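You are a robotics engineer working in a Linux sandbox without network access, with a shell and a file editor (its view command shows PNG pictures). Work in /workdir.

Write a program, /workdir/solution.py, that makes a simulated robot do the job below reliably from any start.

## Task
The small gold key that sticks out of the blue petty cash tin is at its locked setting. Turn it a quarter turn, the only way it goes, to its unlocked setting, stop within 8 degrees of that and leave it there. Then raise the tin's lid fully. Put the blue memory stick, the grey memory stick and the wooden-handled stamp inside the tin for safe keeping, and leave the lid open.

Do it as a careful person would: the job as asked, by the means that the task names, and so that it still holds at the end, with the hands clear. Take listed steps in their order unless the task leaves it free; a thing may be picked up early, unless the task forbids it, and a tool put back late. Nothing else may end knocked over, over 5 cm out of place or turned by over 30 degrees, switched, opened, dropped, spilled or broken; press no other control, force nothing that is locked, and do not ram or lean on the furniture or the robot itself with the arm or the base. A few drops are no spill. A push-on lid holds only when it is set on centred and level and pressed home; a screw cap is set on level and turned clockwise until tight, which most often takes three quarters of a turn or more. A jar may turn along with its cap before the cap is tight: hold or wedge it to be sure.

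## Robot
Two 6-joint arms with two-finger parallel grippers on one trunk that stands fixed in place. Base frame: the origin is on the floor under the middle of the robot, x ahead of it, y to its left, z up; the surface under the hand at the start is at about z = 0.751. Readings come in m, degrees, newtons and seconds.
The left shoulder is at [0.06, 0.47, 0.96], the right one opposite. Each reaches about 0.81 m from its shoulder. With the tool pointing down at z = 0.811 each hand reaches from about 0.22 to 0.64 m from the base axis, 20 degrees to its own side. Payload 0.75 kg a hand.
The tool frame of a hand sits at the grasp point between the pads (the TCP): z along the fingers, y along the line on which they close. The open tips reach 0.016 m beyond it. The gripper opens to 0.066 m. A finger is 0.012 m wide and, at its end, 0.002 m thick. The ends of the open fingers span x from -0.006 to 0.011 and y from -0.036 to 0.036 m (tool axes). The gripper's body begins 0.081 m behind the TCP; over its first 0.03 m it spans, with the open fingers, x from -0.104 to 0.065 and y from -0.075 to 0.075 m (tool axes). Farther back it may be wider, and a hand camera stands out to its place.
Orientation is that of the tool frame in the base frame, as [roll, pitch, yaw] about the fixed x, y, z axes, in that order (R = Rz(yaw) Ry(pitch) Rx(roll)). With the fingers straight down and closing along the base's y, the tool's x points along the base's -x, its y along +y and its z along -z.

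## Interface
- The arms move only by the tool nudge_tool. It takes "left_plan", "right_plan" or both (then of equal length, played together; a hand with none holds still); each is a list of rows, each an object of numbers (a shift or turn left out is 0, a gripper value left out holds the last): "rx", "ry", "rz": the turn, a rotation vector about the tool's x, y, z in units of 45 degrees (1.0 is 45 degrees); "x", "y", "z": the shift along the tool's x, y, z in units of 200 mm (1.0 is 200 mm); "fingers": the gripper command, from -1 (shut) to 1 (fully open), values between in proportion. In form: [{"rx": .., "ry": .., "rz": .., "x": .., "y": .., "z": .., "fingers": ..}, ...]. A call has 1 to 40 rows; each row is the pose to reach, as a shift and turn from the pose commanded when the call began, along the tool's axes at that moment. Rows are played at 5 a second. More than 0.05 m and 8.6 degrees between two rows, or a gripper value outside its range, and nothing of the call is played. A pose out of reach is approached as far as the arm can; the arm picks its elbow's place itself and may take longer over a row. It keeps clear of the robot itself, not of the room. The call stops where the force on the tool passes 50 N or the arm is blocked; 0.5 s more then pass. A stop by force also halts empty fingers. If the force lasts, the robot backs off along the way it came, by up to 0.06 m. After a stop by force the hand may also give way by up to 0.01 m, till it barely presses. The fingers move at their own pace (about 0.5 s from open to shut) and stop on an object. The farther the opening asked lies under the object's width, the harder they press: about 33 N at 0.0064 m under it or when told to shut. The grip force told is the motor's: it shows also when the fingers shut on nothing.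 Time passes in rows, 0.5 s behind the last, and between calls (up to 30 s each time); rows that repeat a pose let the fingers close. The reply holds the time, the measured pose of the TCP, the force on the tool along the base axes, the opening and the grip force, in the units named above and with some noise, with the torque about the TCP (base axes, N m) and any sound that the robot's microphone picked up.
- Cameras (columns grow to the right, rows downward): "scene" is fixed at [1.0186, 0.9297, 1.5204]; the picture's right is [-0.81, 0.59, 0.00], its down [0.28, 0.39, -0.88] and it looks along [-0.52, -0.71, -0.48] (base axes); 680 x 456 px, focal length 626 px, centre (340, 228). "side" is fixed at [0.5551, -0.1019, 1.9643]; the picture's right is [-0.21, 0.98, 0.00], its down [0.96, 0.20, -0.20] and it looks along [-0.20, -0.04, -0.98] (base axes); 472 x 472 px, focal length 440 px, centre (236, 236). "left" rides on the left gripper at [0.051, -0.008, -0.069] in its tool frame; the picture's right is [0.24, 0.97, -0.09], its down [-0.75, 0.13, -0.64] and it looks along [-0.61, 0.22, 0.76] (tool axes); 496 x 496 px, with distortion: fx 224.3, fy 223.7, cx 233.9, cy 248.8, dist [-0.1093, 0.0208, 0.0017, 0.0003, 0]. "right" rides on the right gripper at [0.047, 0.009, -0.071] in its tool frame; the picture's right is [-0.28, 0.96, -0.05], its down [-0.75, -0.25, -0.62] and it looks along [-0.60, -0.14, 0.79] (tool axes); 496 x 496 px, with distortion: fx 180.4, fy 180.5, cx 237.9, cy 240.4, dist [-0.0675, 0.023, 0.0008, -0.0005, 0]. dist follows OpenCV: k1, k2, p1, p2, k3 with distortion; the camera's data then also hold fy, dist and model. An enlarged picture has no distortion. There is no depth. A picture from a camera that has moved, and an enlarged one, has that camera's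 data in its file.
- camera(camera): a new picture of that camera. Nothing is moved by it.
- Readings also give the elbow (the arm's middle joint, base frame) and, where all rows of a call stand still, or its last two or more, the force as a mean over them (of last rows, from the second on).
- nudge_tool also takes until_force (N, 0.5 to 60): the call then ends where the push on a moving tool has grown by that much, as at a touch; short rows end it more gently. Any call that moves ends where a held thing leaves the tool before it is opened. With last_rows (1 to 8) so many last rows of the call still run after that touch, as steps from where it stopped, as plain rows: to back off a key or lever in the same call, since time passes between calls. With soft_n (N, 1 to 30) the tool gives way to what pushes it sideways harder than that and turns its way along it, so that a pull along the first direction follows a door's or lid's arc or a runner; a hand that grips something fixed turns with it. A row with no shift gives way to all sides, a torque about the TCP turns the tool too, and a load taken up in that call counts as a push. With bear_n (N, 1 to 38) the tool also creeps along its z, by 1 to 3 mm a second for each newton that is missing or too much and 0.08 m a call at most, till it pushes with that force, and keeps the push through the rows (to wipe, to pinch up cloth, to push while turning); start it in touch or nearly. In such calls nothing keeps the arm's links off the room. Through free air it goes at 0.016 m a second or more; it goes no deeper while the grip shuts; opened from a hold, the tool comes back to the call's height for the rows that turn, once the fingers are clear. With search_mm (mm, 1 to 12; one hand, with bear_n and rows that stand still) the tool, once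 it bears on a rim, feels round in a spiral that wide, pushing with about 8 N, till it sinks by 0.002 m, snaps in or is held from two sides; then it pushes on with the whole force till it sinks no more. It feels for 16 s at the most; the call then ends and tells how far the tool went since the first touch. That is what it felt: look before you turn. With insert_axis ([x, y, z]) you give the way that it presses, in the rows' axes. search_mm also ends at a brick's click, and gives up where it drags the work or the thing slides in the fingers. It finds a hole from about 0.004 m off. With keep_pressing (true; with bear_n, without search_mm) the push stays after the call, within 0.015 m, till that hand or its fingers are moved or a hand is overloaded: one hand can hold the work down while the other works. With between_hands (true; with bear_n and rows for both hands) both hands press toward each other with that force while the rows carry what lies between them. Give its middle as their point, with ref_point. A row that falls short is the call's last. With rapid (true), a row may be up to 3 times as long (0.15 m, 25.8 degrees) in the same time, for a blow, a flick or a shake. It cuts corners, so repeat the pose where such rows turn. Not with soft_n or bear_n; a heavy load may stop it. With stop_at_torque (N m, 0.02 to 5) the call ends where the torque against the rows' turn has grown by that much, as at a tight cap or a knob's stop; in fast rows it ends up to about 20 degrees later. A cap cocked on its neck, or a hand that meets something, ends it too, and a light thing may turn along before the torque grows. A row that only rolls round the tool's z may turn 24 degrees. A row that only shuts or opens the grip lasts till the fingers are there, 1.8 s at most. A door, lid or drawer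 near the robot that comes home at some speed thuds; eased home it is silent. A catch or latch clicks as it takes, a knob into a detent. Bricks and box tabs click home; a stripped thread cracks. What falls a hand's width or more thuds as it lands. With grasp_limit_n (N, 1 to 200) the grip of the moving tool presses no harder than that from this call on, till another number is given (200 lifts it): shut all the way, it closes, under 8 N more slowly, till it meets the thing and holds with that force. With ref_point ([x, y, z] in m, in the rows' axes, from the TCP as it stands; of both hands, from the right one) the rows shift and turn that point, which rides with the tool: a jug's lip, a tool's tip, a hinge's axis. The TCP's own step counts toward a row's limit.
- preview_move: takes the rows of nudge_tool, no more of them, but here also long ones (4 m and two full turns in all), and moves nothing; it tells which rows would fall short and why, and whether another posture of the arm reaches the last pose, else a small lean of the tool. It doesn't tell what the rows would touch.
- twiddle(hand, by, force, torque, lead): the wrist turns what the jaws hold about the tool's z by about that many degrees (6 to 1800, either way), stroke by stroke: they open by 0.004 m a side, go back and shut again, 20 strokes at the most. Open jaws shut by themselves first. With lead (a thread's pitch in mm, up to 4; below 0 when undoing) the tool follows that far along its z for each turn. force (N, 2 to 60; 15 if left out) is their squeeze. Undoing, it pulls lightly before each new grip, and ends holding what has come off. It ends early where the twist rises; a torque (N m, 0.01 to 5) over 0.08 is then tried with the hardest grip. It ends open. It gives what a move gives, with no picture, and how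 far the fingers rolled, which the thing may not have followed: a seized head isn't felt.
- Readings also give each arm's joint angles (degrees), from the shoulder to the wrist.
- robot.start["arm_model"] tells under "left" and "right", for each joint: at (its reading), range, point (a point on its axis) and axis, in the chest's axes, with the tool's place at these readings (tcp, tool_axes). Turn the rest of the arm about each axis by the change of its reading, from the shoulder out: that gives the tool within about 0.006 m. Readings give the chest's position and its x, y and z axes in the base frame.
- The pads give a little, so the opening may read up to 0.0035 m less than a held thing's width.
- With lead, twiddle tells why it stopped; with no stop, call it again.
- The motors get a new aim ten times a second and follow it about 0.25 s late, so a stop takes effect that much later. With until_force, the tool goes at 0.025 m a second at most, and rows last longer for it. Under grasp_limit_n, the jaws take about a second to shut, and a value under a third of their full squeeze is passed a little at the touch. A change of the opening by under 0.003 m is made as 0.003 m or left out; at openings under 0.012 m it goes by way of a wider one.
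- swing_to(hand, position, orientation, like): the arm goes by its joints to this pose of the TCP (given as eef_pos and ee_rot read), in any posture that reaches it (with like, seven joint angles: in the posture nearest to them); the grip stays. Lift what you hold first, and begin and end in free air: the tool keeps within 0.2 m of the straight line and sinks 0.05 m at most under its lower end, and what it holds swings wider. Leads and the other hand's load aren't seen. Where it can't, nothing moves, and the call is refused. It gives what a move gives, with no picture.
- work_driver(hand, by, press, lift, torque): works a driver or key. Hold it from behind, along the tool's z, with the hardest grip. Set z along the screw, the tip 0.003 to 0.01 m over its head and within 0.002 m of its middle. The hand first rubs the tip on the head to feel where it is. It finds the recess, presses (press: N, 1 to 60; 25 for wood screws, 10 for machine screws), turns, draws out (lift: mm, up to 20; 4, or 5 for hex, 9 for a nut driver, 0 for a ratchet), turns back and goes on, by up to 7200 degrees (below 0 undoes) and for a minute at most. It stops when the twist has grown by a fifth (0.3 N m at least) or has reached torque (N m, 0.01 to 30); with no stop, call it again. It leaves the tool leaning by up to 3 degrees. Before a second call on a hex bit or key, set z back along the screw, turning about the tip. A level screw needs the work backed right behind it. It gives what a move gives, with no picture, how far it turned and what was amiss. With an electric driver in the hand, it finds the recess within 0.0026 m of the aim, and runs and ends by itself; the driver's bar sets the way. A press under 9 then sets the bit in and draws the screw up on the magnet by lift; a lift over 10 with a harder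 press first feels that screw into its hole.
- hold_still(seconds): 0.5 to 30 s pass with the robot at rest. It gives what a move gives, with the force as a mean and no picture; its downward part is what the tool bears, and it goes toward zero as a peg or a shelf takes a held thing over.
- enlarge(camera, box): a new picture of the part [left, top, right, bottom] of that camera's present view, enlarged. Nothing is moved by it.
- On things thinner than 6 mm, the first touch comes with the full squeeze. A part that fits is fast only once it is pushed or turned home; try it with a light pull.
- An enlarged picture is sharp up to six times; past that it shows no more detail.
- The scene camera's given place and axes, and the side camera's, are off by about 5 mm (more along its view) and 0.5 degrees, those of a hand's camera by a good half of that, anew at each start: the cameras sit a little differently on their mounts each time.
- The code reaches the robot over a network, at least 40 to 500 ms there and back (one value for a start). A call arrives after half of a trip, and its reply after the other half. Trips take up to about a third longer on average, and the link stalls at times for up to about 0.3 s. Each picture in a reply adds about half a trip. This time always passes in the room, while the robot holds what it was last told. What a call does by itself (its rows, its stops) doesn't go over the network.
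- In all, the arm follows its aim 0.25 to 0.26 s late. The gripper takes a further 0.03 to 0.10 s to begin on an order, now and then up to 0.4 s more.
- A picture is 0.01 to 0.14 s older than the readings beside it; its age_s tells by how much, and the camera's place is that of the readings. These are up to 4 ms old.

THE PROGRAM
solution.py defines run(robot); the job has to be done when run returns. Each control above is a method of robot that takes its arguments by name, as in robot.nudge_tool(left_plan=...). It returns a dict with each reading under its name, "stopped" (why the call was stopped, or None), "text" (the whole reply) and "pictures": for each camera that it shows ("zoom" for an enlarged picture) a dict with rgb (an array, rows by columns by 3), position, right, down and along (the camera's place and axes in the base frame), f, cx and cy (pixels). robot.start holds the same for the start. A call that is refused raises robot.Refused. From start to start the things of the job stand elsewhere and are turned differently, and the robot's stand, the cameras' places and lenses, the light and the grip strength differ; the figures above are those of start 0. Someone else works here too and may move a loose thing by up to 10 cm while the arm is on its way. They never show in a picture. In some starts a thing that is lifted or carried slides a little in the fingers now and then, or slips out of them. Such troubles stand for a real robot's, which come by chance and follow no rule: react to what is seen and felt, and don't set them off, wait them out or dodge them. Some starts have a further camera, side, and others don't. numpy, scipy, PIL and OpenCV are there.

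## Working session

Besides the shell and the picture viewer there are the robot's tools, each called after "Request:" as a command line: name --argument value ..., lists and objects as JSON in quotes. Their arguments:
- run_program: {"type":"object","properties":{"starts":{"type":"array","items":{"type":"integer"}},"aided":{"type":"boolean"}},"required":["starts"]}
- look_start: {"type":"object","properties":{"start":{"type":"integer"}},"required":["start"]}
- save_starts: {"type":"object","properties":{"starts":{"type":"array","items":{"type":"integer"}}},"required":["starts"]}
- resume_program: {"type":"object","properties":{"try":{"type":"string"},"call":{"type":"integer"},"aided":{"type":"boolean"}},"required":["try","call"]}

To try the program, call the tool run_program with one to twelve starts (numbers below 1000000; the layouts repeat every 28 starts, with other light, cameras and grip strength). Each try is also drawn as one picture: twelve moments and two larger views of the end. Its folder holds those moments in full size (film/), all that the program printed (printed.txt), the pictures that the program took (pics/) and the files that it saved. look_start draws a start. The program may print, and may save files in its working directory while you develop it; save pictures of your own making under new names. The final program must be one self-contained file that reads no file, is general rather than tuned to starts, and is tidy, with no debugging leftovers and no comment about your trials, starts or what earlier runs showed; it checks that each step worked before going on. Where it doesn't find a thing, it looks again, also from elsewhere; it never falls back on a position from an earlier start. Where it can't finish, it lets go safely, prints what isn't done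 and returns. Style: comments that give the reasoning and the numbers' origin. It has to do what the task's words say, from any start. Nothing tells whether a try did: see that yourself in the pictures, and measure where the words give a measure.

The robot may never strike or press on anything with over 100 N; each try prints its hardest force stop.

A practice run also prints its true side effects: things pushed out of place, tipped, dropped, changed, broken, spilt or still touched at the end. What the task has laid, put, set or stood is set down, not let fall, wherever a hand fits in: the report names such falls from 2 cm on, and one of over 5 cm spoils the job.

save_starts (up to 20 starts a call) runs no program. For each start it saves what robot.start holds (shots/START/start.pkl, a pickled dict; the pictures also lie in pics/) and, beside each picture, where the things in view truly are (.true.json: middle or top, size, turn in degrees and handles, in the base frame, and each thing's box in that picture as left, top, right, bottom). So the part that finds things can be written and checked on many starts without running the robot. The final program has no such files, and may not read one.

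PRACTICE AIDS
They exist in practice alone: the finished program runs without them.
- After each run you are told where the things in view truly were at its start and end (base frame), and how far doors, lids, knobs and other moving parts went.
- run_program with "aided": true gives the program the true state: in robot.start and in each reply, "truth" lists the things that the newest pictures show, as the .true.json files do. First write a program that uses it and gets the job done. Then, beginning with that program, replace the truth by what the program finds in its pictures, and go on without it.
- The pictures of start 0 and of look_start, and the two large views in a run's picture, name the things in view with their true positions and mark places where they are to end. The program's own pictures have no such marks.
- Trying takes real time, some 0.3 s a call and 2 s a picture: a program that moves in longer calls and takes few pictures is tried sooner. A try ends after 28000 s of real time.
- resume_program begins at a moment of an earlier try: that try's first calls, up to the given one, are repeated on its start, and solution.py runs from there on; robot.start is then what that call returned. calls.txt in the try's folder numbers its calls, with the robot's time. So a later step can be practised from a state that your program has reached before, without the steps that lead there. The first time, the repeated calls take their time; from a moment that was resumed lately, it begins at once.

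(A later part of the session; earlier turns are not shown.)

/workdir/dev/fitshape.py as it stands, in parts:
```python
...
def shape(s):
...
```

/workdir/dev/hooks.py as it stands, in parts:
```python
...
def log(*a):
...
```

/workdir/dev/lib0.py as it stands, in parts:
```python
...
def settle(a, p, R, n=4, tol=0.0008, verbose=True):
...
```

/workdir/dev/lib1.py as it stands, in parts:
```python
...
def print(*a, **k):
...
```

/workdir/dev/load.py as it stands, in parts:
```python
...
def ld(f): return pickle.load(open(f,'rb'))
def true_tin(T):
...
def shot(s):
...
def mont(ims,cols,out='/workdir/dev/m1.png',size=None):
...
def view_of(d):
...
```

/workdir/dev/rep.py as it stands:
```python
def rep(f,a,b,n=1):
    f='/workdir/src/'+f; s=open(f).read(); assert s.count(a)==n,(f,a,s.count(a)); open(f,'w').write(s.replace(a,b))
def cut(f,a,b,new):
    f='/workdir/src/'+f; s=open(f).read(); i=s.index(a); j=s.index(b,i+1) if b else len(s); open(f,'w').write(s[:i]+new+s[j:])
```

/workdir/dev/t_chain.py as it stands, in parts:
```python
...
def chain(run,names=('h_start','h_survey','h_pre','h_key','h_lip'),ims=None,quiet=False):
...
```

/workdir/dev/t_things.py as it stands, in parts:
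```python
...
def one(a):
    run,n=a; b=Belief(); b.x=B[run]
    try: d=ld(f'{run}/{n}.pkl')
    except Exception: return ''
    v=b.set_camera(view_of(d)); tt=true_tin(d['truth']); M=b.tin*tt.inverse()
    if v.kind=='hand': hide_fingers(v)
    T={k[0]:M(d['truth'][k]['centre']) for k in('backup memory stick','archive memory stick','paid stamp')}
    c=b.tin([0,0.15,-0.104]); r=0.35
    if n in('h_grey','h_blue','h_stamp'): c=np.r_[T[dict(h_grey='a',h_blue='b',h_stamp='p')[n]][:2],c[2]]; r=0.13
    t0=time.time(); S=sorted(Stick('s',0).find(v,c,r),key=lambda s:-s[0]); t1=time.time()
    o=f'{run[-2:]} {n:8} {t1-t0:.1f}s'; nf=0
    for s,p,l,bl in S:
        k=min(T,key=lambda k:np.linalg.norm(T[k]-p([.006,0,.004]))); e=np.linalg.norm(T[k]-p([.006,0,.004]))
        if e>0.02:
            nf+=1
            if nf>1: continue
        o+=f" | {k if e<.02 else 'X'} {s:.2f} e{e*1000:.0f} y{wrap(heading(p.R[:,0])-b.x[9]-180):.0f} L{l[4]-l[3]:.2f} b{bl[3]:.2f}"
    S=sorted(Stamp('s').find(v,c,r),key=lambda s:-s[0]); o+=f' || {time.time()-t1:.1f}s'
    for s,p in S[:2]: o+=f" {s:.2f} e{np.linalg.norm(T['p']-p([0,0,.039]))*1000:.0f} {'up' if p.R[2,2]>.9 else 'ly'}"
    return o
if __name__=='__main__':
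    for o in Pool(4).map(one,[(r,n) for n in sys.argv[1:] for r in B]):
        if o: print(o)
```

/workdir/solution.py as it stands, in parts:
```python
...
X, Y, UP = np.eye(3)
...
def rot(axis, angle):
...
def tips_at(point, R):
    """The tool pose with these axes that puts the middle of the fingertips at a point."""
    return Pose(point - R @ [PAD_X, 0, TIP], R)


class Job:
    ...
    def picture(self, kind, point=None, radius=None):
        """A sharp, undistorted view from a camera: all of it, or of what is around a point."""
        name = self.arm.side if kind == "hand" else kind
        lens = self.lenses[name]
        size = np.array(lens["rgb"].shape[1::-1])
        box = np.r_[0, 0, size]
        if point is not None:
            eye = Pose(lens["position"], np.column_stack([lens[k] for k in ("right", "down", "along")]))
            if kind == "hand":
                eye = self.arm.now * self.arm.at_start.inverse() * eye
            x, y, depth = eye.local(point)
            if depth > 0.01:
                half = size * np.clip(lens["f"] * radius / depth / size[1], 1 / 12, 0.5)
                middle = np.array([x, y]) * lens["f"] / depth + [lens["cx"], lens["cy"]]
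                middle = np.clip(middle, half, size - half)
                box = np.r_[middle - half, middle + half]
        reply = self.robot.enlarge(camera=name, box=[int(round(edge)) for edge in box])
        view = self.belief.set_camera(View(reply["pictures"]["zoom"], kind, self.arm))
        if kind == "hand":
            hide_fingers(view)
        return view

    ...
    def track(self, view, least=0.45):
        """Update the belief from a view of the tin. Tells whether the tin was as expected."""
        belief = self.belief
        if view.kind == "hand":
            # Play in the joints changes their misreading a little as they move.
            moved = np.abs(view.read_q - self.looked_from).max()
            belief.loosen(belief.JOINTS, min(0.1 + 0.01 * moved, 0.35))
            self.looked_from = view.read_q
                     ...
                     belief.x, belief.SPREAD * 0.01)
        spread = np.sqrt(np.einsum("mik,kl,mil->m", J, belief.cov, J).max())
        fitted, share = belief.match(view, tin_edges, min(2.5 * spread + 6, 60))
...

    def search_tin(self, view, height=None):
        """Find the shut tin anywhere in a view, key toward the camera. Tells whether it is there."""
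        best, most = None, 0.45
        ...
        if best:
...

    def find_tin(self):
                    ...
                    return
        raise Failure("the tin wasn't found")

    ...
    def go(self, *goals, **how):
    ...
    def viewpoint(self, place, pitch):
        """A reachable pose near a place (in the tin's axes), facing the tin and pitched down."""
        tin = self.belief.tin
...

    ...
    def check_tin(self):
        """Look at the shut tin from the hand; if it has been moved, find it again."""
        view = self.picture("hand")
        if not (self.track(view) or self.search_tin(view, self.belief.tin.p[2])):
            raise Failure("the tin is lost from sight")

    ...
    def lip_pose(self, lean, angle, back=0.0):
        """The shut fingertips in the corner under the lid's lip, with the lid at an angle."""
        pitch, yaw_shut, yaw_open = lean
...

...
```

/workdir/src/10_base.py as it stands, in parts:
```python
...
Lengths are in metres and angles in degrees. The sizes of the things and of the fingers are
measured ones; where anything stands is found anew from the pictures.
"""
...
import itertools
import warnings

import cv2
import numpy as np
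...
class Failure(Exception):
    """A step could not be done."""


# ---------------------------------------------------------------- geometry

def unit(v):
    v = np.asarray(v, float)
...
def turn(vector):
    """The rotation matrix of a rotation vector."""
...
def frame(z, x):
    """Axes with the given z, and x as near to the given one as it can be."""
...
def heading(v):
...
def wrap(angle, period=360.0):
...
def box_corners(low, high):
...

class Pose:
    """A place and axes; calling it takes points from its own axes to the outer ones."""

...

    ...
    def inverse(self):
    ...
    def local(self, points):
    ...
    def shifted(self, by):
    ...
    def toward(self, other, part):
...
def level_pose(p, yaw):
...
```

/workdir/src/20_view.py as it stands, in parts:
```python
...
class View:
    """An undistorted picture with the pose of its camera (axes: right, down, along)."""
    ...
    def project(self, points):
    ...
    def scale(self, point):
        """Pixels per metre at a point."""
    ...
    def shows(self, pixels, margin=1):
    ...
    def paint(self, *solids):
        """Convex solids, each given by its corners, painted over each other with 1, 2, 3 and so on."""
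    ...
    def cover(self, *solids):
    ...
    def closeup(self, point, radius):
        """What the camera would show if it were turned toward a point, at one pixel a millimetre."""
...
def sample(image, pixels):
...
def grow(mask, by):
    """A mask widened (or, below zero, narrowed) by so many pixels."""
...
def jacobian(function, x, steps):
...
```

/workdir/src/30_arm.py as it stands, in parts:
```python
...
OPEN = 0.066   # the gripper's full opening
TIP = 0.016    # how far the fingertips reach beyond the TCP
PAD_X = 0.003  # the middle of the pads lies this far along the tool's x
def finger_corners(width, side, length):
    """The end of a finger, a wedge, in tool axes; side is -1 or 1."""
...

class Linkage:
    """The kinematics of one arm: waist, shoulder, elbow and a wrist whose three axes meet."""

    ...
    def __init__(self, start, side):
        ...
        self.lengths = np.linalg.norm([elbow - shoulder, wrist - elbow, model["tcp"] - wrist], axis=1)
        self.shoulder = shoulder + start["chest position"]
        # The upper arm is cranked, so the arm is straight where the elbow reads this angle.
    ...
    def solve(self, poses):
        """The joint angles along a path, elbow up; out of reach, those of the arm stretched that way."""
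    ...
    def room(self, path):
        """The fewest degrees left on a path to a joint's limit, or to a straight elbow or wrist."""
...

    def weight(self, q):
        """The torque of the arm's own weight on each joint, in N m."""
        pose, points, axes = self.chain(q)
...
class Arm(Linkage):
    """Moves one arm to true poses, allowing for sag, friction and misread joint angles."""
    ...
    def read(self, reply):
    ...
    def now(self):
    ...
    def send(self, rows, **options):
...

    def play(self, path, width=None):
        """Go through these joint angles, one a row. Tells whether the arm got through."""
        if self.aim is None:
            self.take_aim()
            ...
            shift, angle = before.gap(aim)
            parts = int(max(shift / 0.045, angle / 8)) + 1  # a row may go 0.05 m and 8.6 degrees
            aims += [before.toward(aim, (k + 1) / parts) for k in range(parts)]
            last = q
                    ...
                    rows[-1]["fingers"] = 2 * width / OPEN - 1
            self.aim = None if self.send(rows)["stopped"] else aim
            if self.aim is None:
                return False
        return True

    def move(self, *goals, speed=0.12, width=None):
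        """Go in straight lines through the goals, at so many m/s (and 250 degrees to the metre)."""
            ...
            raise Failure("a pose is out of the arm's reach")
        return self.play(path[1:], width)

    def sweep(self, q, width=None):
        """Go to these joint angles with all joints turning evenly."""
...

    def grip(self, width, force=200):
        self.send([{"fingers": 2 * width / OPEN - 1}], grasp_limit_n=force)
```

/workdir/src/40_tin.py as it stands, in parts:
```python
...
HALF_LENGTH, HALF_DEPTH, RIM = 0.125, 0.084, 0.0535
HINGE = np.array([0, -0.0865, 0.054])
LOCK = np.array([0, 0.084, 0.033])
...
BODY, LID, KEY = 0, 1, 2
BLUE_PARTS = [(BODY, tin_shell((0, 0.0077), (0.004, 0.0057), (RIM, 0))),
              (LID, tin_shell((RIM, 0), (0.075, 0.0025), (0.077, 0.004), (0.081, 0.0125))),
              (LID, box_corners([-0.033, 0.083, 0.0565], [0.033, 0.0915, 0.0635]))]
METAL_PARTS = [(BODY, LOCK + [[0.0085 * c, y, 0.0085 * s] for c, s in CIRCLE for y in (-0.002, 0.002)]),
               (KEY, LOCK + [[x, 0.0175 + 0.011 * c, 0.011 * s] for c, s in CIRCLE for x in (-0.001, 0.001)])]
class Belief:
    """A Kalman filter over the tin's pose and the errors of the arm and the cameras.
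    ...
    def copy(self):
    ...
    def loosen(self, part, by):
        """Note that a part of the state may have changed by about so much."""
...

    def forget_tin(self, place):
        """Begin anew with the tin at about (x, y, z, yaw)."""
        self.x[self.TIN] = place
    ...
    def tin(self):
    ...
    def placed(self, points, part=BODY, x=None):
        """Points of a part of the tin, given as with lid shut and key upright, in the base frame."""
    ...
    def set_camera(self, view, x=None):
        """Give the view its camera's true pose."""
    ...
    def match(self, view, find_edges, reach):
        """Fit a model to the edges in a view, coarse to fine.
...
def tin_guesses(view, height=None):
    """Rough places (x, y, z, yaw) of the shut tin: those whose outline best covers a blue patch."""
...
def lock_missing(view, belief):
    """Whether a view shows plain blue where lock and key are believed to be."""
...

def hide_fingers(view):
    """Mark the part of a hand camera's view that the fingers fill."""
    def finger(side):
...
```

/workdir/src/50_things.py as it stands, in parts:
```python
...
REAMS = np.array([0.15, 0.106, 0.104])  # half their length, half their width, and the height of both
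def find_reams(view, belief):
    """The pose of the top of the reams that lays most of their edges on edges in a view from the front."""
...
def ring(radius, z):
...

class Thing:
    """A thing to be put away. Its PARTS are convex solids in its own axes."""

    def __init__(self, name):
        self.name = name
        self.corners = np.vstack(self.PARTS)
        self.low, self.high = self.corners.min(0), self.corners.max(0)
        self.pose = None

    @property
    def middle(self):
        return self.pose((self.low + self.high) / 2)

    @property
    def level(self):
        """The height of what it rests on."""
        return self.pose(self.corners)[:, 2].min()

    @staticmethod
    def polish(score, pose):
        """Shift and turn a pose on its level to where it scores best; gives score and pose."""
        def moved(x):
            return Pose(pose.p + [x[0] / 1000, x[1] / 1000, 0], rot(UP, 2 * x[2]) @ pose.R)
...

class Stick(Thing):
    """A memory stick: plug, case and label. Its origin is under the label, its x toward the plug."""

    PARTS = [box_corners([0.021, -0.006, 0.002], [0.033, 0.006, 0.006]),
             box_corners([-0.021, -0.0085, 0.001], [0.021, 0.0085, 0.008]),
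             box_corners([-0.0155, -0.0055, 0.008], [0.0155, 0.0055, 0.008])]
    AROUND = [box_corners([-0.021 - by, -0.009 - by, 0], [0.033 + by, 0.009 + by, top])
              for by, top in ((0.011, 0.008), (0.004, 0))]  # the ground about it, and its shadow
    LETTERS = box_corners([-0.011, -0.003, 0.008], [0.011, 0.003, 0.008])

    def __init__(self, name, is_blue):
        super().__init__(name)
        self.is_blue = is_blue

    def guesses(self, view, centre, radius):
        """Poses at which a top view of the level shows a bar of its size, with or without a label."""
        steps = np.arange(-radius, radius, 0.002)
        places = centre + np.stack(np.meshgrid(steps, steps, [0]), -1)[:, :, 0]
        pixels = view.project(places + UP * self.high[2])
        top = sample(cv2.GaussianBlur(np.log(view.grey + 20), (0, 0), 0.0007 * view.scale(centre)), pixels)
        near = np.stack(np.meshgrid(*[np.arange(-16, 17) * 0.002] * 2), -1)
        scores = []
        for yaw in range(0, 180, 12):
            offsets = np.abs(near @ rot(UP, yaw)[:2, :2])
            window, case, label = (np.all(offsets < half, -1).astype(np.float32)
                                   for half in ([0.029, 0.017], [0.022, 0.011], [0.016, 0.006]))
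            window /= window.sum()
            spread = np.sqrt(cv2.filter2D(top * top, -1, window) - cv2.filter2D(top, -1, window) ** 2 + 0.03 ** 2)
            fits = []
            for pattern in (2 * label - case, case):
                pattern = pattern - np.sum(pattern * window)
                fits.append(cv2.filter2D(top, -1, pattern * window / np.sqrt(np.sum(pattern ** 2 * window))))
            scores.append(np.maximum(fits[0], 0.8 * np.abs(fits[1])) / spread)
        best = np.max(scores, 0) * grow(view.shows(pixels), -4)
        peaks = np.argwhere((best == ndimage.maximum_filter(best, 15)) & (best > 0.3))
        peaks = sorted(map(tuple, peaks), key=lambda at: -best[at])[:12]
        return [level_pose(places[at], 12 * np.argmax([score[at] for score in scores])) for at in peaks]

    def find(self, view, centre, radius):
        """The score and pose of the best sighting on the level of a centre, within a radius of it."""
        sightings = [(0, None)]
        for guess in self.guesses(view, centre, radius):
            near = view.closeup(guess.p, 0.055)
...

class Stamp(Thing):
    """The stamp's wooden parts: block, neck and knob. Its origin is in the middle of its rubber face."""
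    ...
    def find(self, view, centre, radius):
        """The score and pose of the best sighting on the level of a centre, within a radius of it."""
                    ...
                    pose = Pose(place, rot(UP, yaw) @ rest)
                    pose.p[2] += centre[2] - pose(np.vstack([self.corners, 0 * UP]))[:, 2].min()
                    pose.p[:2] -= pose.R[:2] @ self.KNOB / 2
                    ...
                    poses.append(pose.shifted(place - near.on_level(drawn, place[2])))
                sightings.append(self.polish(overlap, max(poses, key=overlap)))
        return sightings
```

```bash
cd /workdir && python3 - <<'E'
exec(open('dev/rep.py').read())
cut('50_things.py',"class Stick(Thing):","class Stamp(Thing):",'''class Stick(Thing):
    """A memory stick: plug, case and label. Its origin is under the label, its x toward the plug."""

    PARTS = [box_corners([0.021, -0.006, 0.002], [0.033, 0.006, 0.006]),
             box_corners([-0.021, -0.0085, 0], [0.021, 0.0085, 0.008]),
             box_corners([-0.0155, -0.0055, 0.008], [0.0155, 0.0055, 0.008])]
    # What is drawn to match a picture: the ground about it, its shadow, a plug at the other end
    # too (which end has the real one is settled afterwards), its parts and the label's letters.
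    DRAWING = [box_corners([-0.041, -0.02, 0], [0.041, 0.02, 0.008]),
               box_corners([-0.025, -0.013, 0], [0.025, 0.013, 0]), PARTS[0] * [-1, 1, 1], *PARTS,
               box_corners([-0.011, -0.003, 0.008], [0.011, 0.003, 0.008])]
    GROUND, SHADOW, TAIL, PLUG, CASE, LABEL = range(6)

    def __init__(self, name, blueness):
        super().__init__(name)
        self.blueness = blueness

    def guesses(self, view, centre, radius):
        """Poses at which a top view of the level shows a framed label, or a plain bar of its size."""
        steps = np.arange(-radius, radius, 0.002)
        places = centre + np.stack(np.meshgrid(steps, steps, [0]), -1)[:, :, 0]
        pixels = view.project(places + UP * self.high[2])
        top = sample(cv2.GaussianBlur(np.log(view.grey + 20), (0, 0), min(0.0007 * view.scale(centre), 3)), pixels)
        around = np.stack(np.meshgrid(*[np.arange(-16, 17) * 0.002] * 2), -1)
        guesses = []
        for inner, outer in [([0.016, 0.006], [0.021, 0.01])] + [([0.023, 0.01], [0.031, 0.018])] * self.tumbled:
            scores = []
            for yaw in range(0, 180, 10):
                offsets = np.abs(around @ rot(UP, yaw)[:2, :2])
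                bar, window = (np.all(offsets < half, -1) / np.all(offsets < half, -1).sum() for half in (inner, outer))
                mean = cv2.filter2D(top, -1, window)
                spread = np.sqrt(cv2.filter2D(top * top, -1, window) - mean ** 2 + 0.04 ** 2)
                scores.append((cv2.filter2D(top, -1, bar) - mean) / spread)
            scores = np.abs(scores) if self.tumbled else np.array(scores)
            best = scores.max(0) * grow(view.shows(pixels), -4)
            peaks = np.argwhere((best == ndimage.maximum_filter(best, 5)) & (best > 0.4))
            guesses += [level_pose(places[i, j], 10 * scores[:, i, j].argmax())
                        for i, j in sorted(peaks, key=lambda at: -best[tuple(at)])[:10]]
        return guesses

    def sightings(self, view, centre, radius):
        for guess in self.guesses(view, centre, radius):
            near = view.closeup(guess.p, 0.055)
            light = np.log(near.grey + 20)
            channels = np.array([light.ravel(), 1.5 * near.blue.ravel()])

            def draw(pose):
                return near.paint(*map(pose, self.DRAWING)) * ~near.hidden

            def explained(pose):
                """The share of the picture's variance that one colour for each region explains."""
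                regions = draw(pose).ravel()
                count, squares, *sums = (np.bincount(regions, weights, 8)[1:7]
                                         for weights in (None, np.sum(channels ** 2, 0), *channels))
                plain = np.sum(np.sum(sums, 1) ** 2) / (count.sum() + 1e-6)
                return (np.sum(np.square(sums) / (count + 1e-6)) - plain) / (squares.sum() - plain + 2)

            score, pose = self.polish(explained, guess)
            regions = draw(pose) == np.arange(1, 7)[:, None, None]
            if regions.sum((1, 2)).min() < 10:
                continue
            edges = np.hypot(*np.gradient(light))
            if edges[grow(regions[self.TAIL], 1)].mean() > edges[grow(regions[self.PLUG], 1)].mean():
                pose = pose * level_pose(0 * UP, 180)
            yield (score, pose, light[regions[self.LABEL]].mean() - light[regions[self.CASE]].mean(),
                   np.median(near.blue[regions[self.CASE]]), light[regions[self.GROUND]].std(), np.median(near.blue[regions[self.LABEL]]))


''')
rep('50_things.py',"        self.pose = None\n","        self.pose = None\n        self.tumbled = False  # whether it may have landed on another face\n")
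rep('50_things.py','''    def find(self, view, centre, radius):
        """The score and pose of the best sighting on the level of a centre, within a radius of it."""
        sightings = []
''','''    def sightings(self, view, centre, radius):
''')
rep('50_things.py','''                sightings.append(self.polish(overlap, max(poses, key=overlap)))
        return sightings
''','''                yield self.polish(overlap, max(poses, key=overlap))
''')
s=open('dev/t_things.py').read()
s=s.replace("S=sorted(Stick('s',0).find(v,c,r)","K=Stick('s',0); K.tumbled=bool(int(sys.argv[1])); S=sorted(K.sightings(v,c,r)").replace("s,p,l,bl in S","s,p,l,bl,g,lb in S").replace("L{l[4]-l[3]:.2f} b{bl[3]:.2f}","L{l:.2f} b{bl:.2f} g{g:.2f}").replace("Stamp('s').find","Stamp('s').sightings").replace("sys.argv[1:]","sys.argv[2:]").replace("Pool(4)","Pool(2)")
s=s.replace("        if e>0.02:\n","        if not ((l>0.13 and s>0.3) or (g<0.06 and s>0.35)): continue\n        if e>0.02:\n").replace("    S=sorted(Stamp","    return o\n    S=sorted(Stamp")
open('dev/t_things.py','w').write(s)
E
python3 dev/t_things.py 1 h_survey h_grey h_blue s_front t_front
```

```text
32 h_survey 0.9s | b 0.79 e10 y1 L0.48 b0.15 g0.03 | a 0.68 e11 y-6 L0.31 b0.01 g0.03 | X 0.44 e113 y-4 L-0.06 b-0.00 g0.05
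33 h_survey 0.8s | b 0.75 e3 y-2 L0.48 b0.19 g0.07 | a 0.65 e6 y-1 L0.33 b0.02 g0.06
35 h_survey 0.8s | b 0.71 e6 y4 L0.51 b0.15 g0.08 | a 0.59 e7 y4 L0.32 b0.01 g0.05
40 h_survey 0.8s | a 0.59 e11 y-10 L0.27 b0.03 g0.06 | b 0.56 e16 y176 L0.45 b0.16 g0.13
41 h_survey 0.8s | a 0.75 e8 y3 L0.31 b0.01 g0.06 | b 0.71 e5 y-1 L0.48 b0.14 g0.10 | X 0.37 e321 y-180 L0.10 b0.29 g0.06
43 h_survey 0.8s | b 0.78 e0 y-2 L0.49 b0.19 g0.05 | a 0.69 e6 y-8 L0.30 b0.03 g0.04 | X 0.49 e81 y-2 L-0.05 b0.02 g0.06
45 h_survey 0.8s | b 0.77 e4 y-0 L0.43 b0.18 g0.06 | a 0.61 e6 y1 L0.28 b0.02 g0.05
46 h_survey 0.8s | b 0.72 e2 y-1 L0.47 b0.16 g0.05 | a 0.60 e1 y2 L0.34 b0.02 g0.05
48 h_survey 0.8s | b 0.76 e6 y6 L0.50 b0.16 g0.05 | a 0.60 e9 y8 L0.32 b0.02 g0.05 | X 0.46 e353 y179 L0.09 b0.29 g0.06
51 h_survey 0.8s | b 0.75 e7 y3 L0.49 b0.17 g0.05 | a 0.58 e10 y-4 L0.36 b0.02 g0.06 | a 0.58 e10 y-4 L0.36 b0.02 g0.06
54 h_survey 0.8s | b 0.79 e4 y8 L0.41 b0.16 g0.04 | a 0.76 e5 y5 L0.25 b0.02 g0.05 | X 0.47 e55 y-176 L-0.06 b0.00 g0.05
55 h_survey 0.8s | b 0.76 e1 y0 L0.36 b0.14 g0.07 | a 0.68 e5 y1 L0.26 b0.01 g0.07 | X 0.38 e213 y-177 L0.12 b0.24 g0.05
32 h_grey   0.5s | X 0.49 e105 y-2 L-0.12 b0.01 g0.04 | a 0.45 e8 y-7 L0.30 b0.05 g0.06
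33 h_grey   0.5s | a 0.45 e4 y-0 L0.30 b0.03 g0.07
35 h_grey   0.5s | a 0.45 e3 y3 L0.35 b0.02 g0.06 | a 0.45 e3 y2 L0.34 b0.02 g0.06
41 h_grey   0.5s | a 0.59 e5 y2 L0.34 b0.01 g0.07 | a 0.59 e5 y2 L0.34 b0.02 g0.07 | a 0.59 e5 y2 L0.34 b0.02 g0.07
43 h_grey   0.5s | a 0.51 e4 y-8 L0.30 b0.02 g0.05 | X 0.45 e98 y117 L-0.02 b0.01 g0.03
45 h_grey   0.4s | a 0.45 e2 y-0 L0.29 b0.03 g0.05
48 h_grey   0.5s | a 0.43 e9 y6 L0.36 b0.02 g0.07 | a 0.43 e9 y3 L0.37 b0.02 g0.07 | a 0.41 e9 y3 L0.36 b0.02 g0.08
51 h_grey   0.4s | a 0.41 e5 y-4 L0.34 b0.02 g0.06 | a 0.41 e5 y-5 L0.35 b0.02 g0.06 | a 0.41 e5 y-5 L0.35 b0.02 g0.06
54 h_grey   0.5s | a 0.58 e3 y3 L0.28 b0.02 g0.05 | a 0.58 e3 y5 L0.27 b0.02 g0.05 | a 0.56 e3 y7 L0.27 b0.02 g0.06 | a 0.42 e2 y-176 L0.20 b0.01 g0.06 | a 0.42 e2 y-175 L0.21 b0.01 g0.06 | X 0.41 e83 y180 L-0.08 b0.00 g0.04
55 h_grey   0.5s | a 0.61 e2 y1 L0.30 b0.02 g0.06 | a 0.60 e2 y0 L0.29 b0.02 g0.06 | a 0.60 e2 y1 L0.29 b0.02 g0.06 | a 0.59 e2 y2 L0.30 b0.02 g0.06 | a 0.57 e3 y-0 L0.25 b0.01 g0.05 | a 0.42 e3 y-179 L0.19 b0.01 g0.06
32 h_blue   0.4s | b 0.80 e6 y0 L0.53 b0.23 g0.06
33 h_blue   0.4s | b 0.74 e2 y-3 L0.55 b0.27 g0.09
35 h_blue   0.4s | b 0.64 e3 y3 L0.51 b0.20 g0.10
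48 h_blue   0.4s | b 0.75 e6 y7 L0.53 b0.22 g0.06
51 h_blue   0.4s | b 0.73 e4 y1 L0.56 b0.21 g0.07 | b 0.73 e4 y1 L0.57 b0.21 g0.08
55 h_blue   0.4s | b 0.74 e2 y-1 L0.43 b0.20 g0.08
32 s_front  0.8s | b 0.69 e3 y2 L0.56 b0.20 g0.04 | a 0.63 e3 y-7 L0.35 b0.04 g0.04
33 s_front  0.8s | b 0.66 e2 y-0 L0.46 b0.22 g0.06 | a 0.55 e4 y-1 L0.32 b0.02 g0.06
35 s_front  0.8s | b 0.66 e2 y3 L0.59 b0.17 g0.07 | a 0.59 e1 y3 L0.39 b0.02 g0.04 | a 0.58 e1 y6 L0.39 b0.02 g0.05 | X 0.32 e41 y-73 L0.14 b-0.13 g0.12
40 s_front  0.8s | a 0.57 e2 y-14 L0.34 b0.03 g0.05
41 s_front  0.8s | a 0.68 e3 y2 L0.32 b0.01 g0.06 | a 0.68 e3 y1 L0.38 b0.01 g0.06 | a 0.64 e4 y9 L0.30 b0.01 g0.06
43 s_front  0.8s | a 0.67 e1 y-7 L0.36 b0.03 g0.04 | b 0.54 e3 y1 L0.59 b0.21 g0.12 | X 0.43 e84 y179 L-0.04 b0.01 g0.05
45 s_front  0.8s | b 0.71 e3 y0 L0.58 b0.21 g0.04 | a 0.64 e2 y-0 L0.41 b0.03 g0.04
46 s_front  0.8s | b 0.57 e3 y0 L0.46 b0.21 g0.06 | a 0.47 e2 y3 L0.39 b0.03 g0.05
48 s_front  0.8s | b 0.64 e2 y5 L0.53 b0.23 g0.04 | a 0.53 e2 y7 L0.40 b0.03 g0.05
51 s_front  0.8s | a 0.65 e1 y-2 L0.29 b0.02 g0.09 | a 0.64 e1 y-3 L0.33 b0.02 g0.09 | b 0.62 e2 y2 L0.49 b0.12 g0.08
54 s_front  0.8s | a 0.64 e2 y1 L0.25 b0.03 g0.05
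55 s_front  0.8s | b 0.65 e1 y6 L0.47 b0.21 g0.08 | a 0.59 e6 y-2 L0.23 b0.03 g0.04
32 t_front  0.8s | b 0.61 e5 y1 L0.54 b0.14 g0.05 | X 0.39 e441 y-131 L0.16 b0.03 g0.22 | a 0.37 e3 y-6 L0.32 b0.01 g0.03
33 t_front  0.8s | a 0.58 e4 y-1 L0.40 b0.01 g0.06 | b 0.41 e3 y0 L0.55 b0.20 g0.16 | X 0.34 e147 y-179 L0.25 b0.27 g0.11
35 t_front  0.8s | b 0.61 e1 y2 L0.63 b0.14 g0.10 | a 0.44 e2 y3 L0.30 b0.00 g0.07 | X 0.35 e174 y92 L0.14 b-0.01 g0.29
40 t_front  0.8s | a 0.52 e4 y-9 L0.42 b0.02 g0.07 | X 0.37 e49 y40 L0.19 b-0.38 g0.19
41 t_front  0.8s | a 0.71 e6 y1 L0.35 b0.01 g0.05 | b 0.70 e5 y-1 L0.57 b0.15 g0.11 | X 0.34 e281 y3 L0.30 b0.29 g0.09
43 t_front  0.8s | a 0.42 e12 y-7 L0.37 b0.01 g0.09 | b 0.36 e12 y-0 L0.60 b0.20 g0.18
45 t_front  0.8s | b 0.61 e2 y-0 L0.44 b0.13 g0.07 | X 0.43 e255 y-102 L0.38 b-0.00 g0.29 | a 0.41 e4 y1 L0.25 b0.01 g0.04
46 t_front  0.8s | b 0.75 e9 y-2 L0.54 b0.16 g0.04 | a 0.68 e7 y2 L0.36 b0.02 g0.04 | X 0.38 e258 y1 L0.29 b0.32 g0.08
48 t_front  0.8s | a 0.57 e5 y5 L0.36 b0.03 g0.06 | X 0.43 e247 y180 L0.33 b0.31 g0.10
51 t_front  0.8s | b 0.72 e13 y2 L0.54 b0.14 g0.05 | a 0.58 e11 y-5 L0.36 b0.01 g0.06 | X 0.41 e133 y0 L0.13 b0.01 g0.20
54 t_front  0.8s | X 0.58 e336 y-85 L0.98 b-0.04 g0.11
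55 t_front  0.8s | b 0.81 e6 y-2 L0.49 b0.19 g0.07 | a 0.73 e5 y-1 L0.31 b0.02 g0.05 | X 0.54 e72 y-1 L-0.09 b0.01 g0.06
```

```bash
cd /workdir && cat > dev/t_reams.py <<'E'
exec(open('/workdir/dev/t_chain.py').read().split("if __name__")[0])
ims=[]
for run in sorted(glob.glob('/workdir/runs/009_*')):
    b=chain(run,('h_start','h_survey'),quiet=True)[0]; d=ld(f'{run}/h_survey.pkl'); v=b.set_camera(view_of(d)); hide_fingers(v); tt=true_tin(d['truth'])
    t0=time.time(); R=find_reams(v,b); l=b.tin.inverse()*R
    tr=[x for f in glob.glob(run+'/[hst]_*.pkl') for x in (ld(f).get('now') or []) if isinstance(x,dict) and x['name']=='ream of paper']
    tr=tr or [d['truth'].get('ream of paper')]; t=max(tr,key=lambda x:x['centre'][2])
    print(run[-2:],(l.p*1000).round(),round(heading(l.R[:,0])),(tt.local(t['centre'])*1000).round(),round(wrap(t['yaw']-heading(tt.R[:,0]),180)),round(time.time()-t0,1))
    im=v.rgb.copy(); c=v.project(R(box_corners(-REAMS,REAMS*[1,1,0]))).round().astype(int)
    for i in range(8):
        for k in (1,2,4):
            if i&k==0: cv2.line(im,tuple(c[i].tolist()),tuple(c[i|k].tolist()),(255,0,0),1)
    ims.append(cv2.resize(im[110:310,110:420],None,fx=1.3,fy=1.3))
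mont(ims,4)
E
python3 dev/t_reams.py
```

```text
32 [ 20. -40.   0.] -4 [ 20. -36. -26.] -2 0.5
33 [  0. -18.   0.] 4 [  1. -17. -26.] 5 0.5
35 [  8. -22.   0.] 2 [ 10. -21. -26.] 4 0.5
40 [ -8. -18.   0.] -2 [-11. -17. -26.] -3 0.5
41 [ 28. -18.   0.] 2 [ 31. -22. -26.] 4 0.5
43 [ 12. -36.   0.] -3 [ 15. -30. -26.] 0 0.5
45 [  8. -40.   0.] -3 [ 11. -39. -26.] -2 0.5
46 [ -2. -42.   0.] 0 [ -1. -39. -26.] 1 0.5
48 [-2. -6.  0.] 6 [ -2.  -5. -26.] 6 0.5
51 [ 10. -38.   0.] 2 [ 11. -36. -26.] 3 0.5
54 [  8. -20.   0.] 5 [ 11. -18. -26.] 6 0.4
55 [ 24. -20.   0.] -1 [ 23. -17. -26.] 0 0.5
```

```bash
cd /workdir && cat > dev/t_key.py <<'E'
exec(open('/workdir/dev/load.py').read())
ims=[]
for f in sorted(glob.glob('runs/017_start0/v*.pkl'))+sorted(glob.glob('runs/014_start23/v*.pkl'))[4:9]:
    d=ld(f)
    if d['cam']!='left': continue
    b=Belief(); b.x=d['x']; b.cov=d['cov']; v=b.set_camera(view_of(d)); c=b.placed(LOCK+Y*.012)
    if v.scale(c)<1200 or not v.shows(v.project(c)): continue
    k=d['truth']['petty cash key']; print(f[-16:],round(b.x[12]),k['foot_top_z'],k['yaw'],k['tilt'],k['size'],d['truth']['petty cash tin lock']['now'],round(v.scale(c)))
    x,y=v.project(c).astype(int); ims.append(cv2.resize(v.rgb[max(y-40,0):y+40,max(x-40,0):x+40],(240,240),interpolation=cv2.INTER_CUBIC))
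mont(ims,7)
E
python3 dev/t_key.py
```

```text
7_start0/v04.pkl 0 [0.877, 0.899] -174.0 90 [0.002, 0.022, 0.042] 0.0 1368
7_start0/v05.pkl 0 [0.877, 0.899] -174.0 90 [0.002, 0.022, 0.042] 0.0 1606
7_start0/v06.pkl 0 [0.877, 0.899] -174.0 90 [0.002, 0.022, 0.042] 0.0 1976
7_start0/v07.pkl 0 [0.877, 0.899] -174.0 90 [0.002, 0.022, 0.042] 0.0 1977
7_start0/v08.pkl 90 [0.886, 0.889] 5.0 90 [0.002, 0.022, 0.042] 84.4 1582
7_start0/v09.pkl 98 [0.886, 0.889] 5.0 90 [0.002, 0.022, 0.042] 84.4 1573
7_start0/v10.pkl 97 [0.886, 0.889] 4.0 90 [0.002, 0.022, 0.042] 84.4 1881
7_start0/v11.pkl 97 [0.886, 0.889] 4.0 90 [0.002, 0.022, 0.042] 84.4 1870
7_start0/v15.pkl 97 [0.886, 0.889] 4.0 90 [0.002, 0.022, 0.042] 84.4 1596
7_start0/v16.pkl 96 [0.886, 0.889] 4.0 90 [0.002, 0.022, 0.042] 84.4 1880
_start23/v05.pkl 0 [0.881, 0.903] -174.0 90 [0.002, 0.022, 0.042] 0.0 1576
_start23/v06.pkl 0 [0.881, 0.903] -174.0 90 [0.002, 0.022, 0.042] 0.0 1990
_start23/v07.pkl 0 [0.881, 0.903] -174.0 90 [0.002, 0.022, 0.042] 0.0 1990
_start23/v08.pkl 16 [0.881, 0.903] -174.0 90 [0.002, 0.022, 0.042] 0.1 1975
_start23/v09.pkl 8 [0.881, 0.904] -174.0 90 [0.002, 0.022, 0.042] 0.1 1975
```

View /workdir/dev/m1.png

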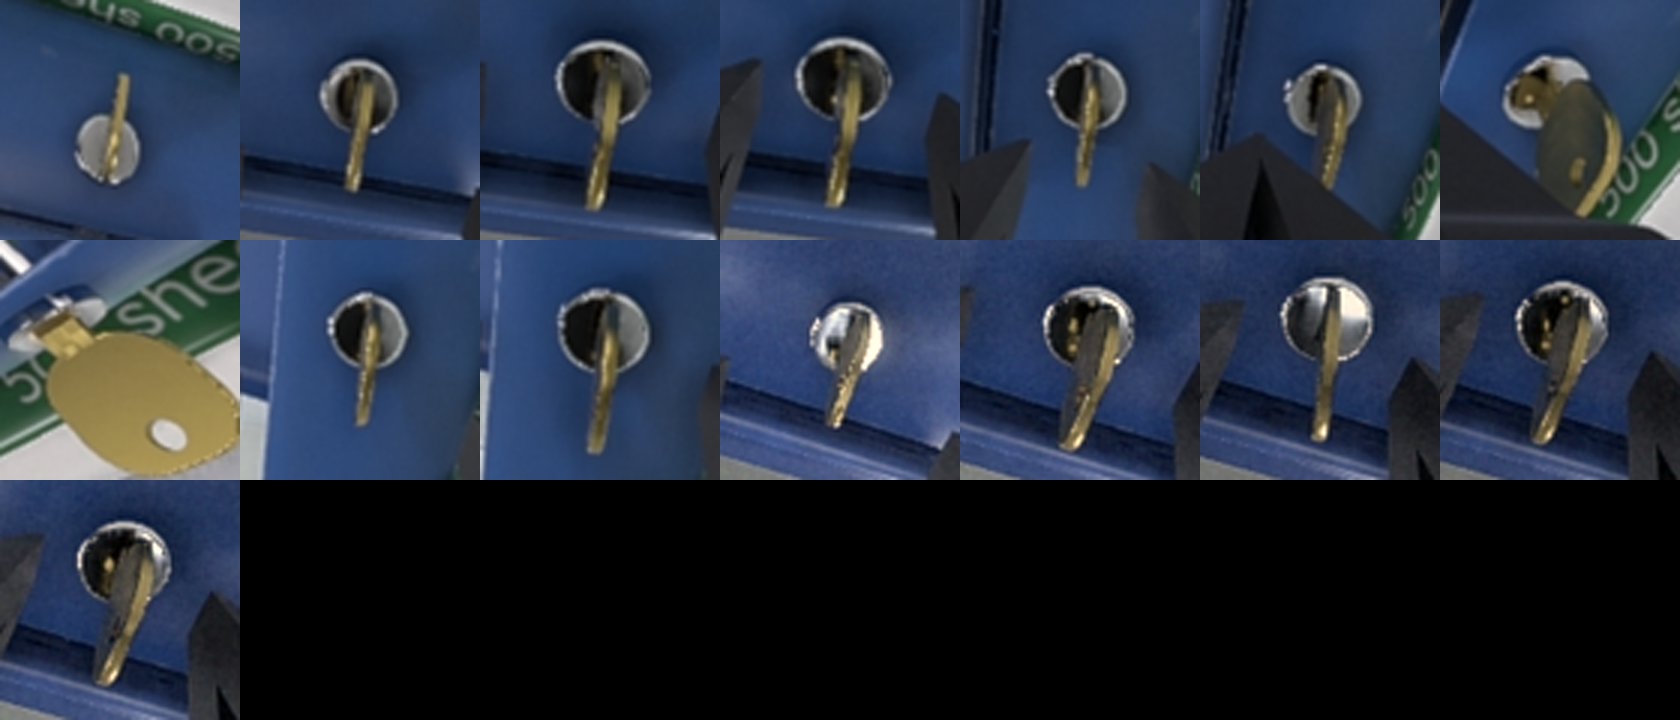

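```bash
cd /workdir && cp -r src dev/src_bak1 && python3 - <<'E'
exec(open('dev/rep.py').read())
# ---- base
rep('10_base.py','''    """A step could not be done."""
''','''    """A step could not be done."""


class Stopped(Failure):
    """A move ended early: the arm met something, or lost what it held."""
''')
rep('10_base.py','''class Pose:
''','''def box_distance(points, low, high):
    """How far points lie outside a box; below zero inside it."""
    beyond = np.maximum(low - points, points - high)
    return np.linalg.norm(np.maximum(beyond, 0), axis=-1) + np.minimum(beyond.max(-1), 0)


class Pose:
''')
# ---- arm
rep('30_arm.py','''class Linkage:
''','''def hand_points(width):
    """Points, at most 12 mm apart, all over the hand with its fingers so far open (tool axes)."""
    rail = max(0.062, width / 2 + 0.042)
    points = [[PAD_X + s * (0.005 + 0.255 * d), side * (width / 2 + 0.002 + 0.3 * d + 3 * d * d), TIP - d]
              for d in np.linspace(0, 0.06, 7) for s in (-1, -0.3, 0.3, 1) for side in (-1, 1)]
    for low, high in (([-0.02, -rail, -0.092], [0.022, rail, -0.066]),
                      ([0.03, -0.02, -0.09], [0.068, 0.02, -0.066]),       # the hand camera
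                      ([-0.104, -0.022, -0.135], [-0.05, 0.022, -0.088]),  # the block opposite it
                      ([-0.03, -0.03, -0.22], [0.03, 0.03, -0.1])):        # motor and wrist
        grid = np.array(list(itertools.product(*[np.linspace(a, b, int((b - a) / 0.012) + 2)
                                                 for a, b in zip(low, high)])))
        points += list(grid[box_distance(grid, np.array(low), np.array(high)) > -1e-6])
    return np.array(points)


class Linkage:
''')
rep('30_arm.py','''    def weight(self, q):
''','''    def raised(self, pose, by):
        """A pose shifted, and drawn toward the shoulder if that would take it out of reach."""
        upper, fore, hand = self.lengths
        wrist = pose([0, 0, -hand]) - self.shoulder
        most = max(np.linalg.norm(wrist), 0.96 * (upper + fore))
        wrist += by
        excess = np.linalg.norm(wrist[:2]) - np.sqrt(max(most ** 2 - wrist[2] ** 2, 0.04))
        return pose.shifted(by - unit(wrist * [1, 1, 0]) * max(excess, 0))

    def weight(self, q):
''')
rep('30_arm.py','''    def play(self, path, width=None):
        """Go through these joint angles, one a row. Tells whether the arm got through."""
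''','''    def play(self, path, width=None, rapid=False):
        """Go through these joint angles, one a row."""
''')
rep('30_arm.py','''            parts = int(max(shift / 0.045, angle / 8)) + 1  # a row may go 0.05 m and 8.6 degrees
''','''            # A row may go 0.05 m and 8.6 degrees, a rapid one three times as far.
            parts = int(max(shift / 0.045, angle / 8.5) / (3 if rapid else 1)) + 1
''')
rep('30_arm.py','''            self.aim = None if self.send(rows)["stopped"] else aim
            if self.aim is None:
                return False
        return True
''','''            stopped = self.send(rows, rapid=rapid)["stopped"]
            self.aim = None if stopped else aim
            if stopped:
                raise Stopped(stopped)
''')
rep('30_arm.py',"        return self.play(path[1:], width)\n","        self.play(path[1:], width)\n")
cut('30_arm.py',"    def sweep(self","    def grip(",'''    def settle(self, goal, within=0.0012):
        """Work the hand up to a pose against the joints' friction."""
        for _ in range(3):
            shift, angle = self.now.gap(goal)
            if shift < within and angle < 1.5:
                break
            self.move(goal)

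''')
# ---- tin
rep('40_tin.py','''    def forget_tin(self, place):
''','''    def forget_arm(self):
        for i in np.r_[self.JOINTS, self.CAMERA["hand"]]:
            self.x[i] = self.cov[i] = self.cov[:, i] = 0
            self.cov[i, i] = self.SPREAD[i] ** 2

    def forget_tin(self, place):
''')
rep('40_tin.py','''def hide_fingers(view):
''','''def best_angle(view, belief, which, angles):
    """The angle of the lid or the key at which the tin's blue best covers the blue in a view."""
    def agreement(angle):
        x = belief.x.copy()
        x[which] = angle
        blue, metal = (view.cover(*[belief.placed(corners, part, x) for part, corners in parts])
                       for parts in (BLUE_PARTS, METAL_PARTS))
        return np.sum(np.sign(view.blue - 0.13)[blue & ~metal & ~view.hidden])
    return max(angles, key=agreement)


def hide_fingers(view):
''')
# ---- things
cut('50_things.py',"class Thing:","    @staticmethod",'''class Thing:
    """A thing to be put away. Its PARTS are convex solids in its own axes."""

    def __init__(self, name):
        self.name = name
        self.corners = np.vstack(self.PARTS + [self.PARTS[0] * [1, 1, 0]])
        self.low, self.high = self.corners.min(0), self.corners.max(0)
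        self.pose = None      # where it was last seen or let go
        self.tumbled = False  # whether it may have fallen on another face

    def middle(self, pose=None):
        return (pose or self.pose)((self.low + self.high) / 2)

    @property
    def level(self):
        """The height of what it rests on."""
        return self.pose(self.corners)[:, 2].min()

    def boxes(self):
        return [(self.pose, part.min(0), part.max(0)) for part in self.PARTS] if self.pose else []

''')
rep('50_things.py','''    def __init__(self, name, blueness):
        super().__init__(name)
        self.blueness = blueness
''','''    def __init__(self, name, is_blue):
        super().__init__(name)
        self.is_blue = is_blue

    def grips(self):
        """Ways to hold it, as (cost, point, heading of the fingers' travel, width, sideways leans).

        A sideways lean lifts one fingertip, which must still get hold of the 8 mm thick case.
        Where there is no room to hold it across, it just fits between the fingers end to end.
        """
        along = heading(self.pose.R[:, 0])
        return ([((off / 7) ** 2, self.pose([0.002, 0, 0.004]), along + side + off, 0.018, (0, 6, -6, 12, -12))
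                 for side in (90, -90) for off in (0, 7, -7, 14, -14)]
                + [(12, self.middle(), along + side, 0.054, (0,)) for side in (0, 180)])
''')
rep('50_things.py','''    def sightings(self, view, centre, radius):
        for guess in self.guesses(view, centre, radius):
''','''    def sightings(self, view, centre, radius, possible):
        """Its likely poses on the level of a centre, within a radius of it, each with a score."""
        for guess in self.guesses(view, centre, radius, possible):
''')
rep('50_things.py',"def guesses(self, view, centre, radius):","def guesses(self, view, centre, radius, possible):")
rep('50_things.py',"best = scores.max(0) * grow(view.shows(pixels), -4)","best = scores.max(0) * grow(view.shows(pixels), -4) * possible(places)")
cut('50_things.py',"            yield (score, pose, light","class Stamp",'''            label = light[regions[self.LABEL]].mean() - light[regions[self.CASE]].mean()
            # From afar the blue case blurs with its white label.
            is_blue = np.median(near.blue[regions[self.CASE]]) > np.interp(view.scale(pose.p), [600, 1500], [0.075, 0.12])
            if is_blue == self.is_blue and score > 0.3 and 0.17 < label < (1.2 if is_blue else 0.65):
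                yield score + min(label, 0.3) - min(light[regions[self.GROUND]].std(), 0.25), pose


''')
rep('50_things.py','''    def sightings(self, view, centre, radius):
        for blob''','''    def grips(self):
        """Ways to hold it by the knob: from any side if it stands, across the handle if it lies."""
        handle = self.pose.R[:, 2]
        ways = (range(0, 360, 20) if handle[2] > 0.9 else
                [heading(handle) + side + off for side in (90, -90) for off in (0, 15, -15)])
        return [(0, self.pose(self.KNOB), way, 2 * self.KNOB_RADIUS, (0, 12, -12)) for way in ways]

    def sightings(self, view, centre, radius, possible):
        """Its likely poses on the level of a centre, within a radius of it, each with a score."""
        for blob''')
rep('50_things.py','''                yield self.polish(overlap, max(poses, key=overlap))
''','''                score, pose = self.polish(overlap, max(poses, key=overlap))
                if rest is not self.RESTS[0] and not self.tumbled:
                    score -= 0.1
                if score > 0.68 and possible(self.middle(pose)):
                    yield score, pose
''')
rep('50_things.py',"pose(np.vstack([self.corners, 0 * UP]))","pose(self.corners)")
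E
cat > src/60_job.py <<'E'
# ---------------------------------------------------------------- the job

FACING = frame(-Y, -UP)  # in the tin's axes: fingers toward its front, hand camera below them
FLOOR = 0.004            # the height of the tin's floor; the coins on it are 2 mm thick
LID_OPEN = 105           # where the lid meets its stop


def tips_at(point, R):
    """The tool pose with these axes that puts the middle of the fingertips at a point."""
    return Pose(point - R @ [PAD_X, 0, TIP], R)


class Job:
    def __init__(self, robot):
        self.robot = robot
        self.lenses = robot.start["pictures"]
        self.fixed = [name for name in ("scene", "side") if name in self.lenses]
        self.arms = [Arm(robot, side) for side in ("left", "right")]
        self.arm = self.looked_from = None
        self.belief = Belief()
        self.reams = None
        self.desk_error = 0.0  # how much higher than believed the desk was felt to be
        self.things = [Stick("blue memory stick", True), Stick("grey memory stick", False), Stamp("stamp")]
        self.held = None       # the thing in the hand, its pose in the tool's axes, and the grasp

    # ------------------------------------------------------------ looking at the tin

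    def picture(self, kind="hand", point=None, radius=None):
        """A sharp, undistorted view from a camera: all of it, or of what is around a point."""
        name = self.arm.side if kind == "hand" else kind
        lens = self.lenses[name]
        size = np.array(lens["rgb"].shape[1::-1])
        box = np.r_[0, 0, size]
        if point is not None:
            eye = Pose(lens["position"], np.column_stack([lens[k] for k in ("right", "down", "along")]))
            if kind == "hand":
                eye = self.arm.now * self.arm.at_start.inverse() * eye
            x, y, depth = eye.local(point)
            if depth > 0.01:
                half = size * np.clip(lens["f"] * radius / depth / size[1], 1 / 12, 0.5)
                middle = np.array([x, y]) * lens["f"] / depth + [lens["cx"], lens["cy"]]
                middle = np.clip(middle, half, size - half)
                box = np.r_[middle - half, middle + half]
        reply = self.robot.enlarge(camera=name, box=[int(round(edge)) for edge in box])
        view = self.belief.set_camera(View(reply["pictures"]["zoom"], kind, self.arm))
        if kind == "hand":
            hide_fingers(view)
        return view

    def believe(self, belief):
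        self.belief = belief
        if self.arm:
            self.arm.misread = belief.x[belief.JOINTS].copy()

    def track(self, view):
        """Update the belief from a view of the tin. Tells whether the tin was as expected."""
        belief = self.belief
        if view.kind == "hand":
            # Play in the joints changes their misreading a little as they move.
            moved = np.abs(view.read_q - self.looked_from).max()
            belief.loosen(belief.JOINTS, min(0.1 + 0.01 * moved, 0.35))
            self.looked_from = view.read_q
        marks = [LOCK, [0, HALF_DEPTH, RIM]]
        J = jacobian(lambda x: belief.set_camera(view, x).pose.local(belief.placed(marks, [BODY, LID], x)),
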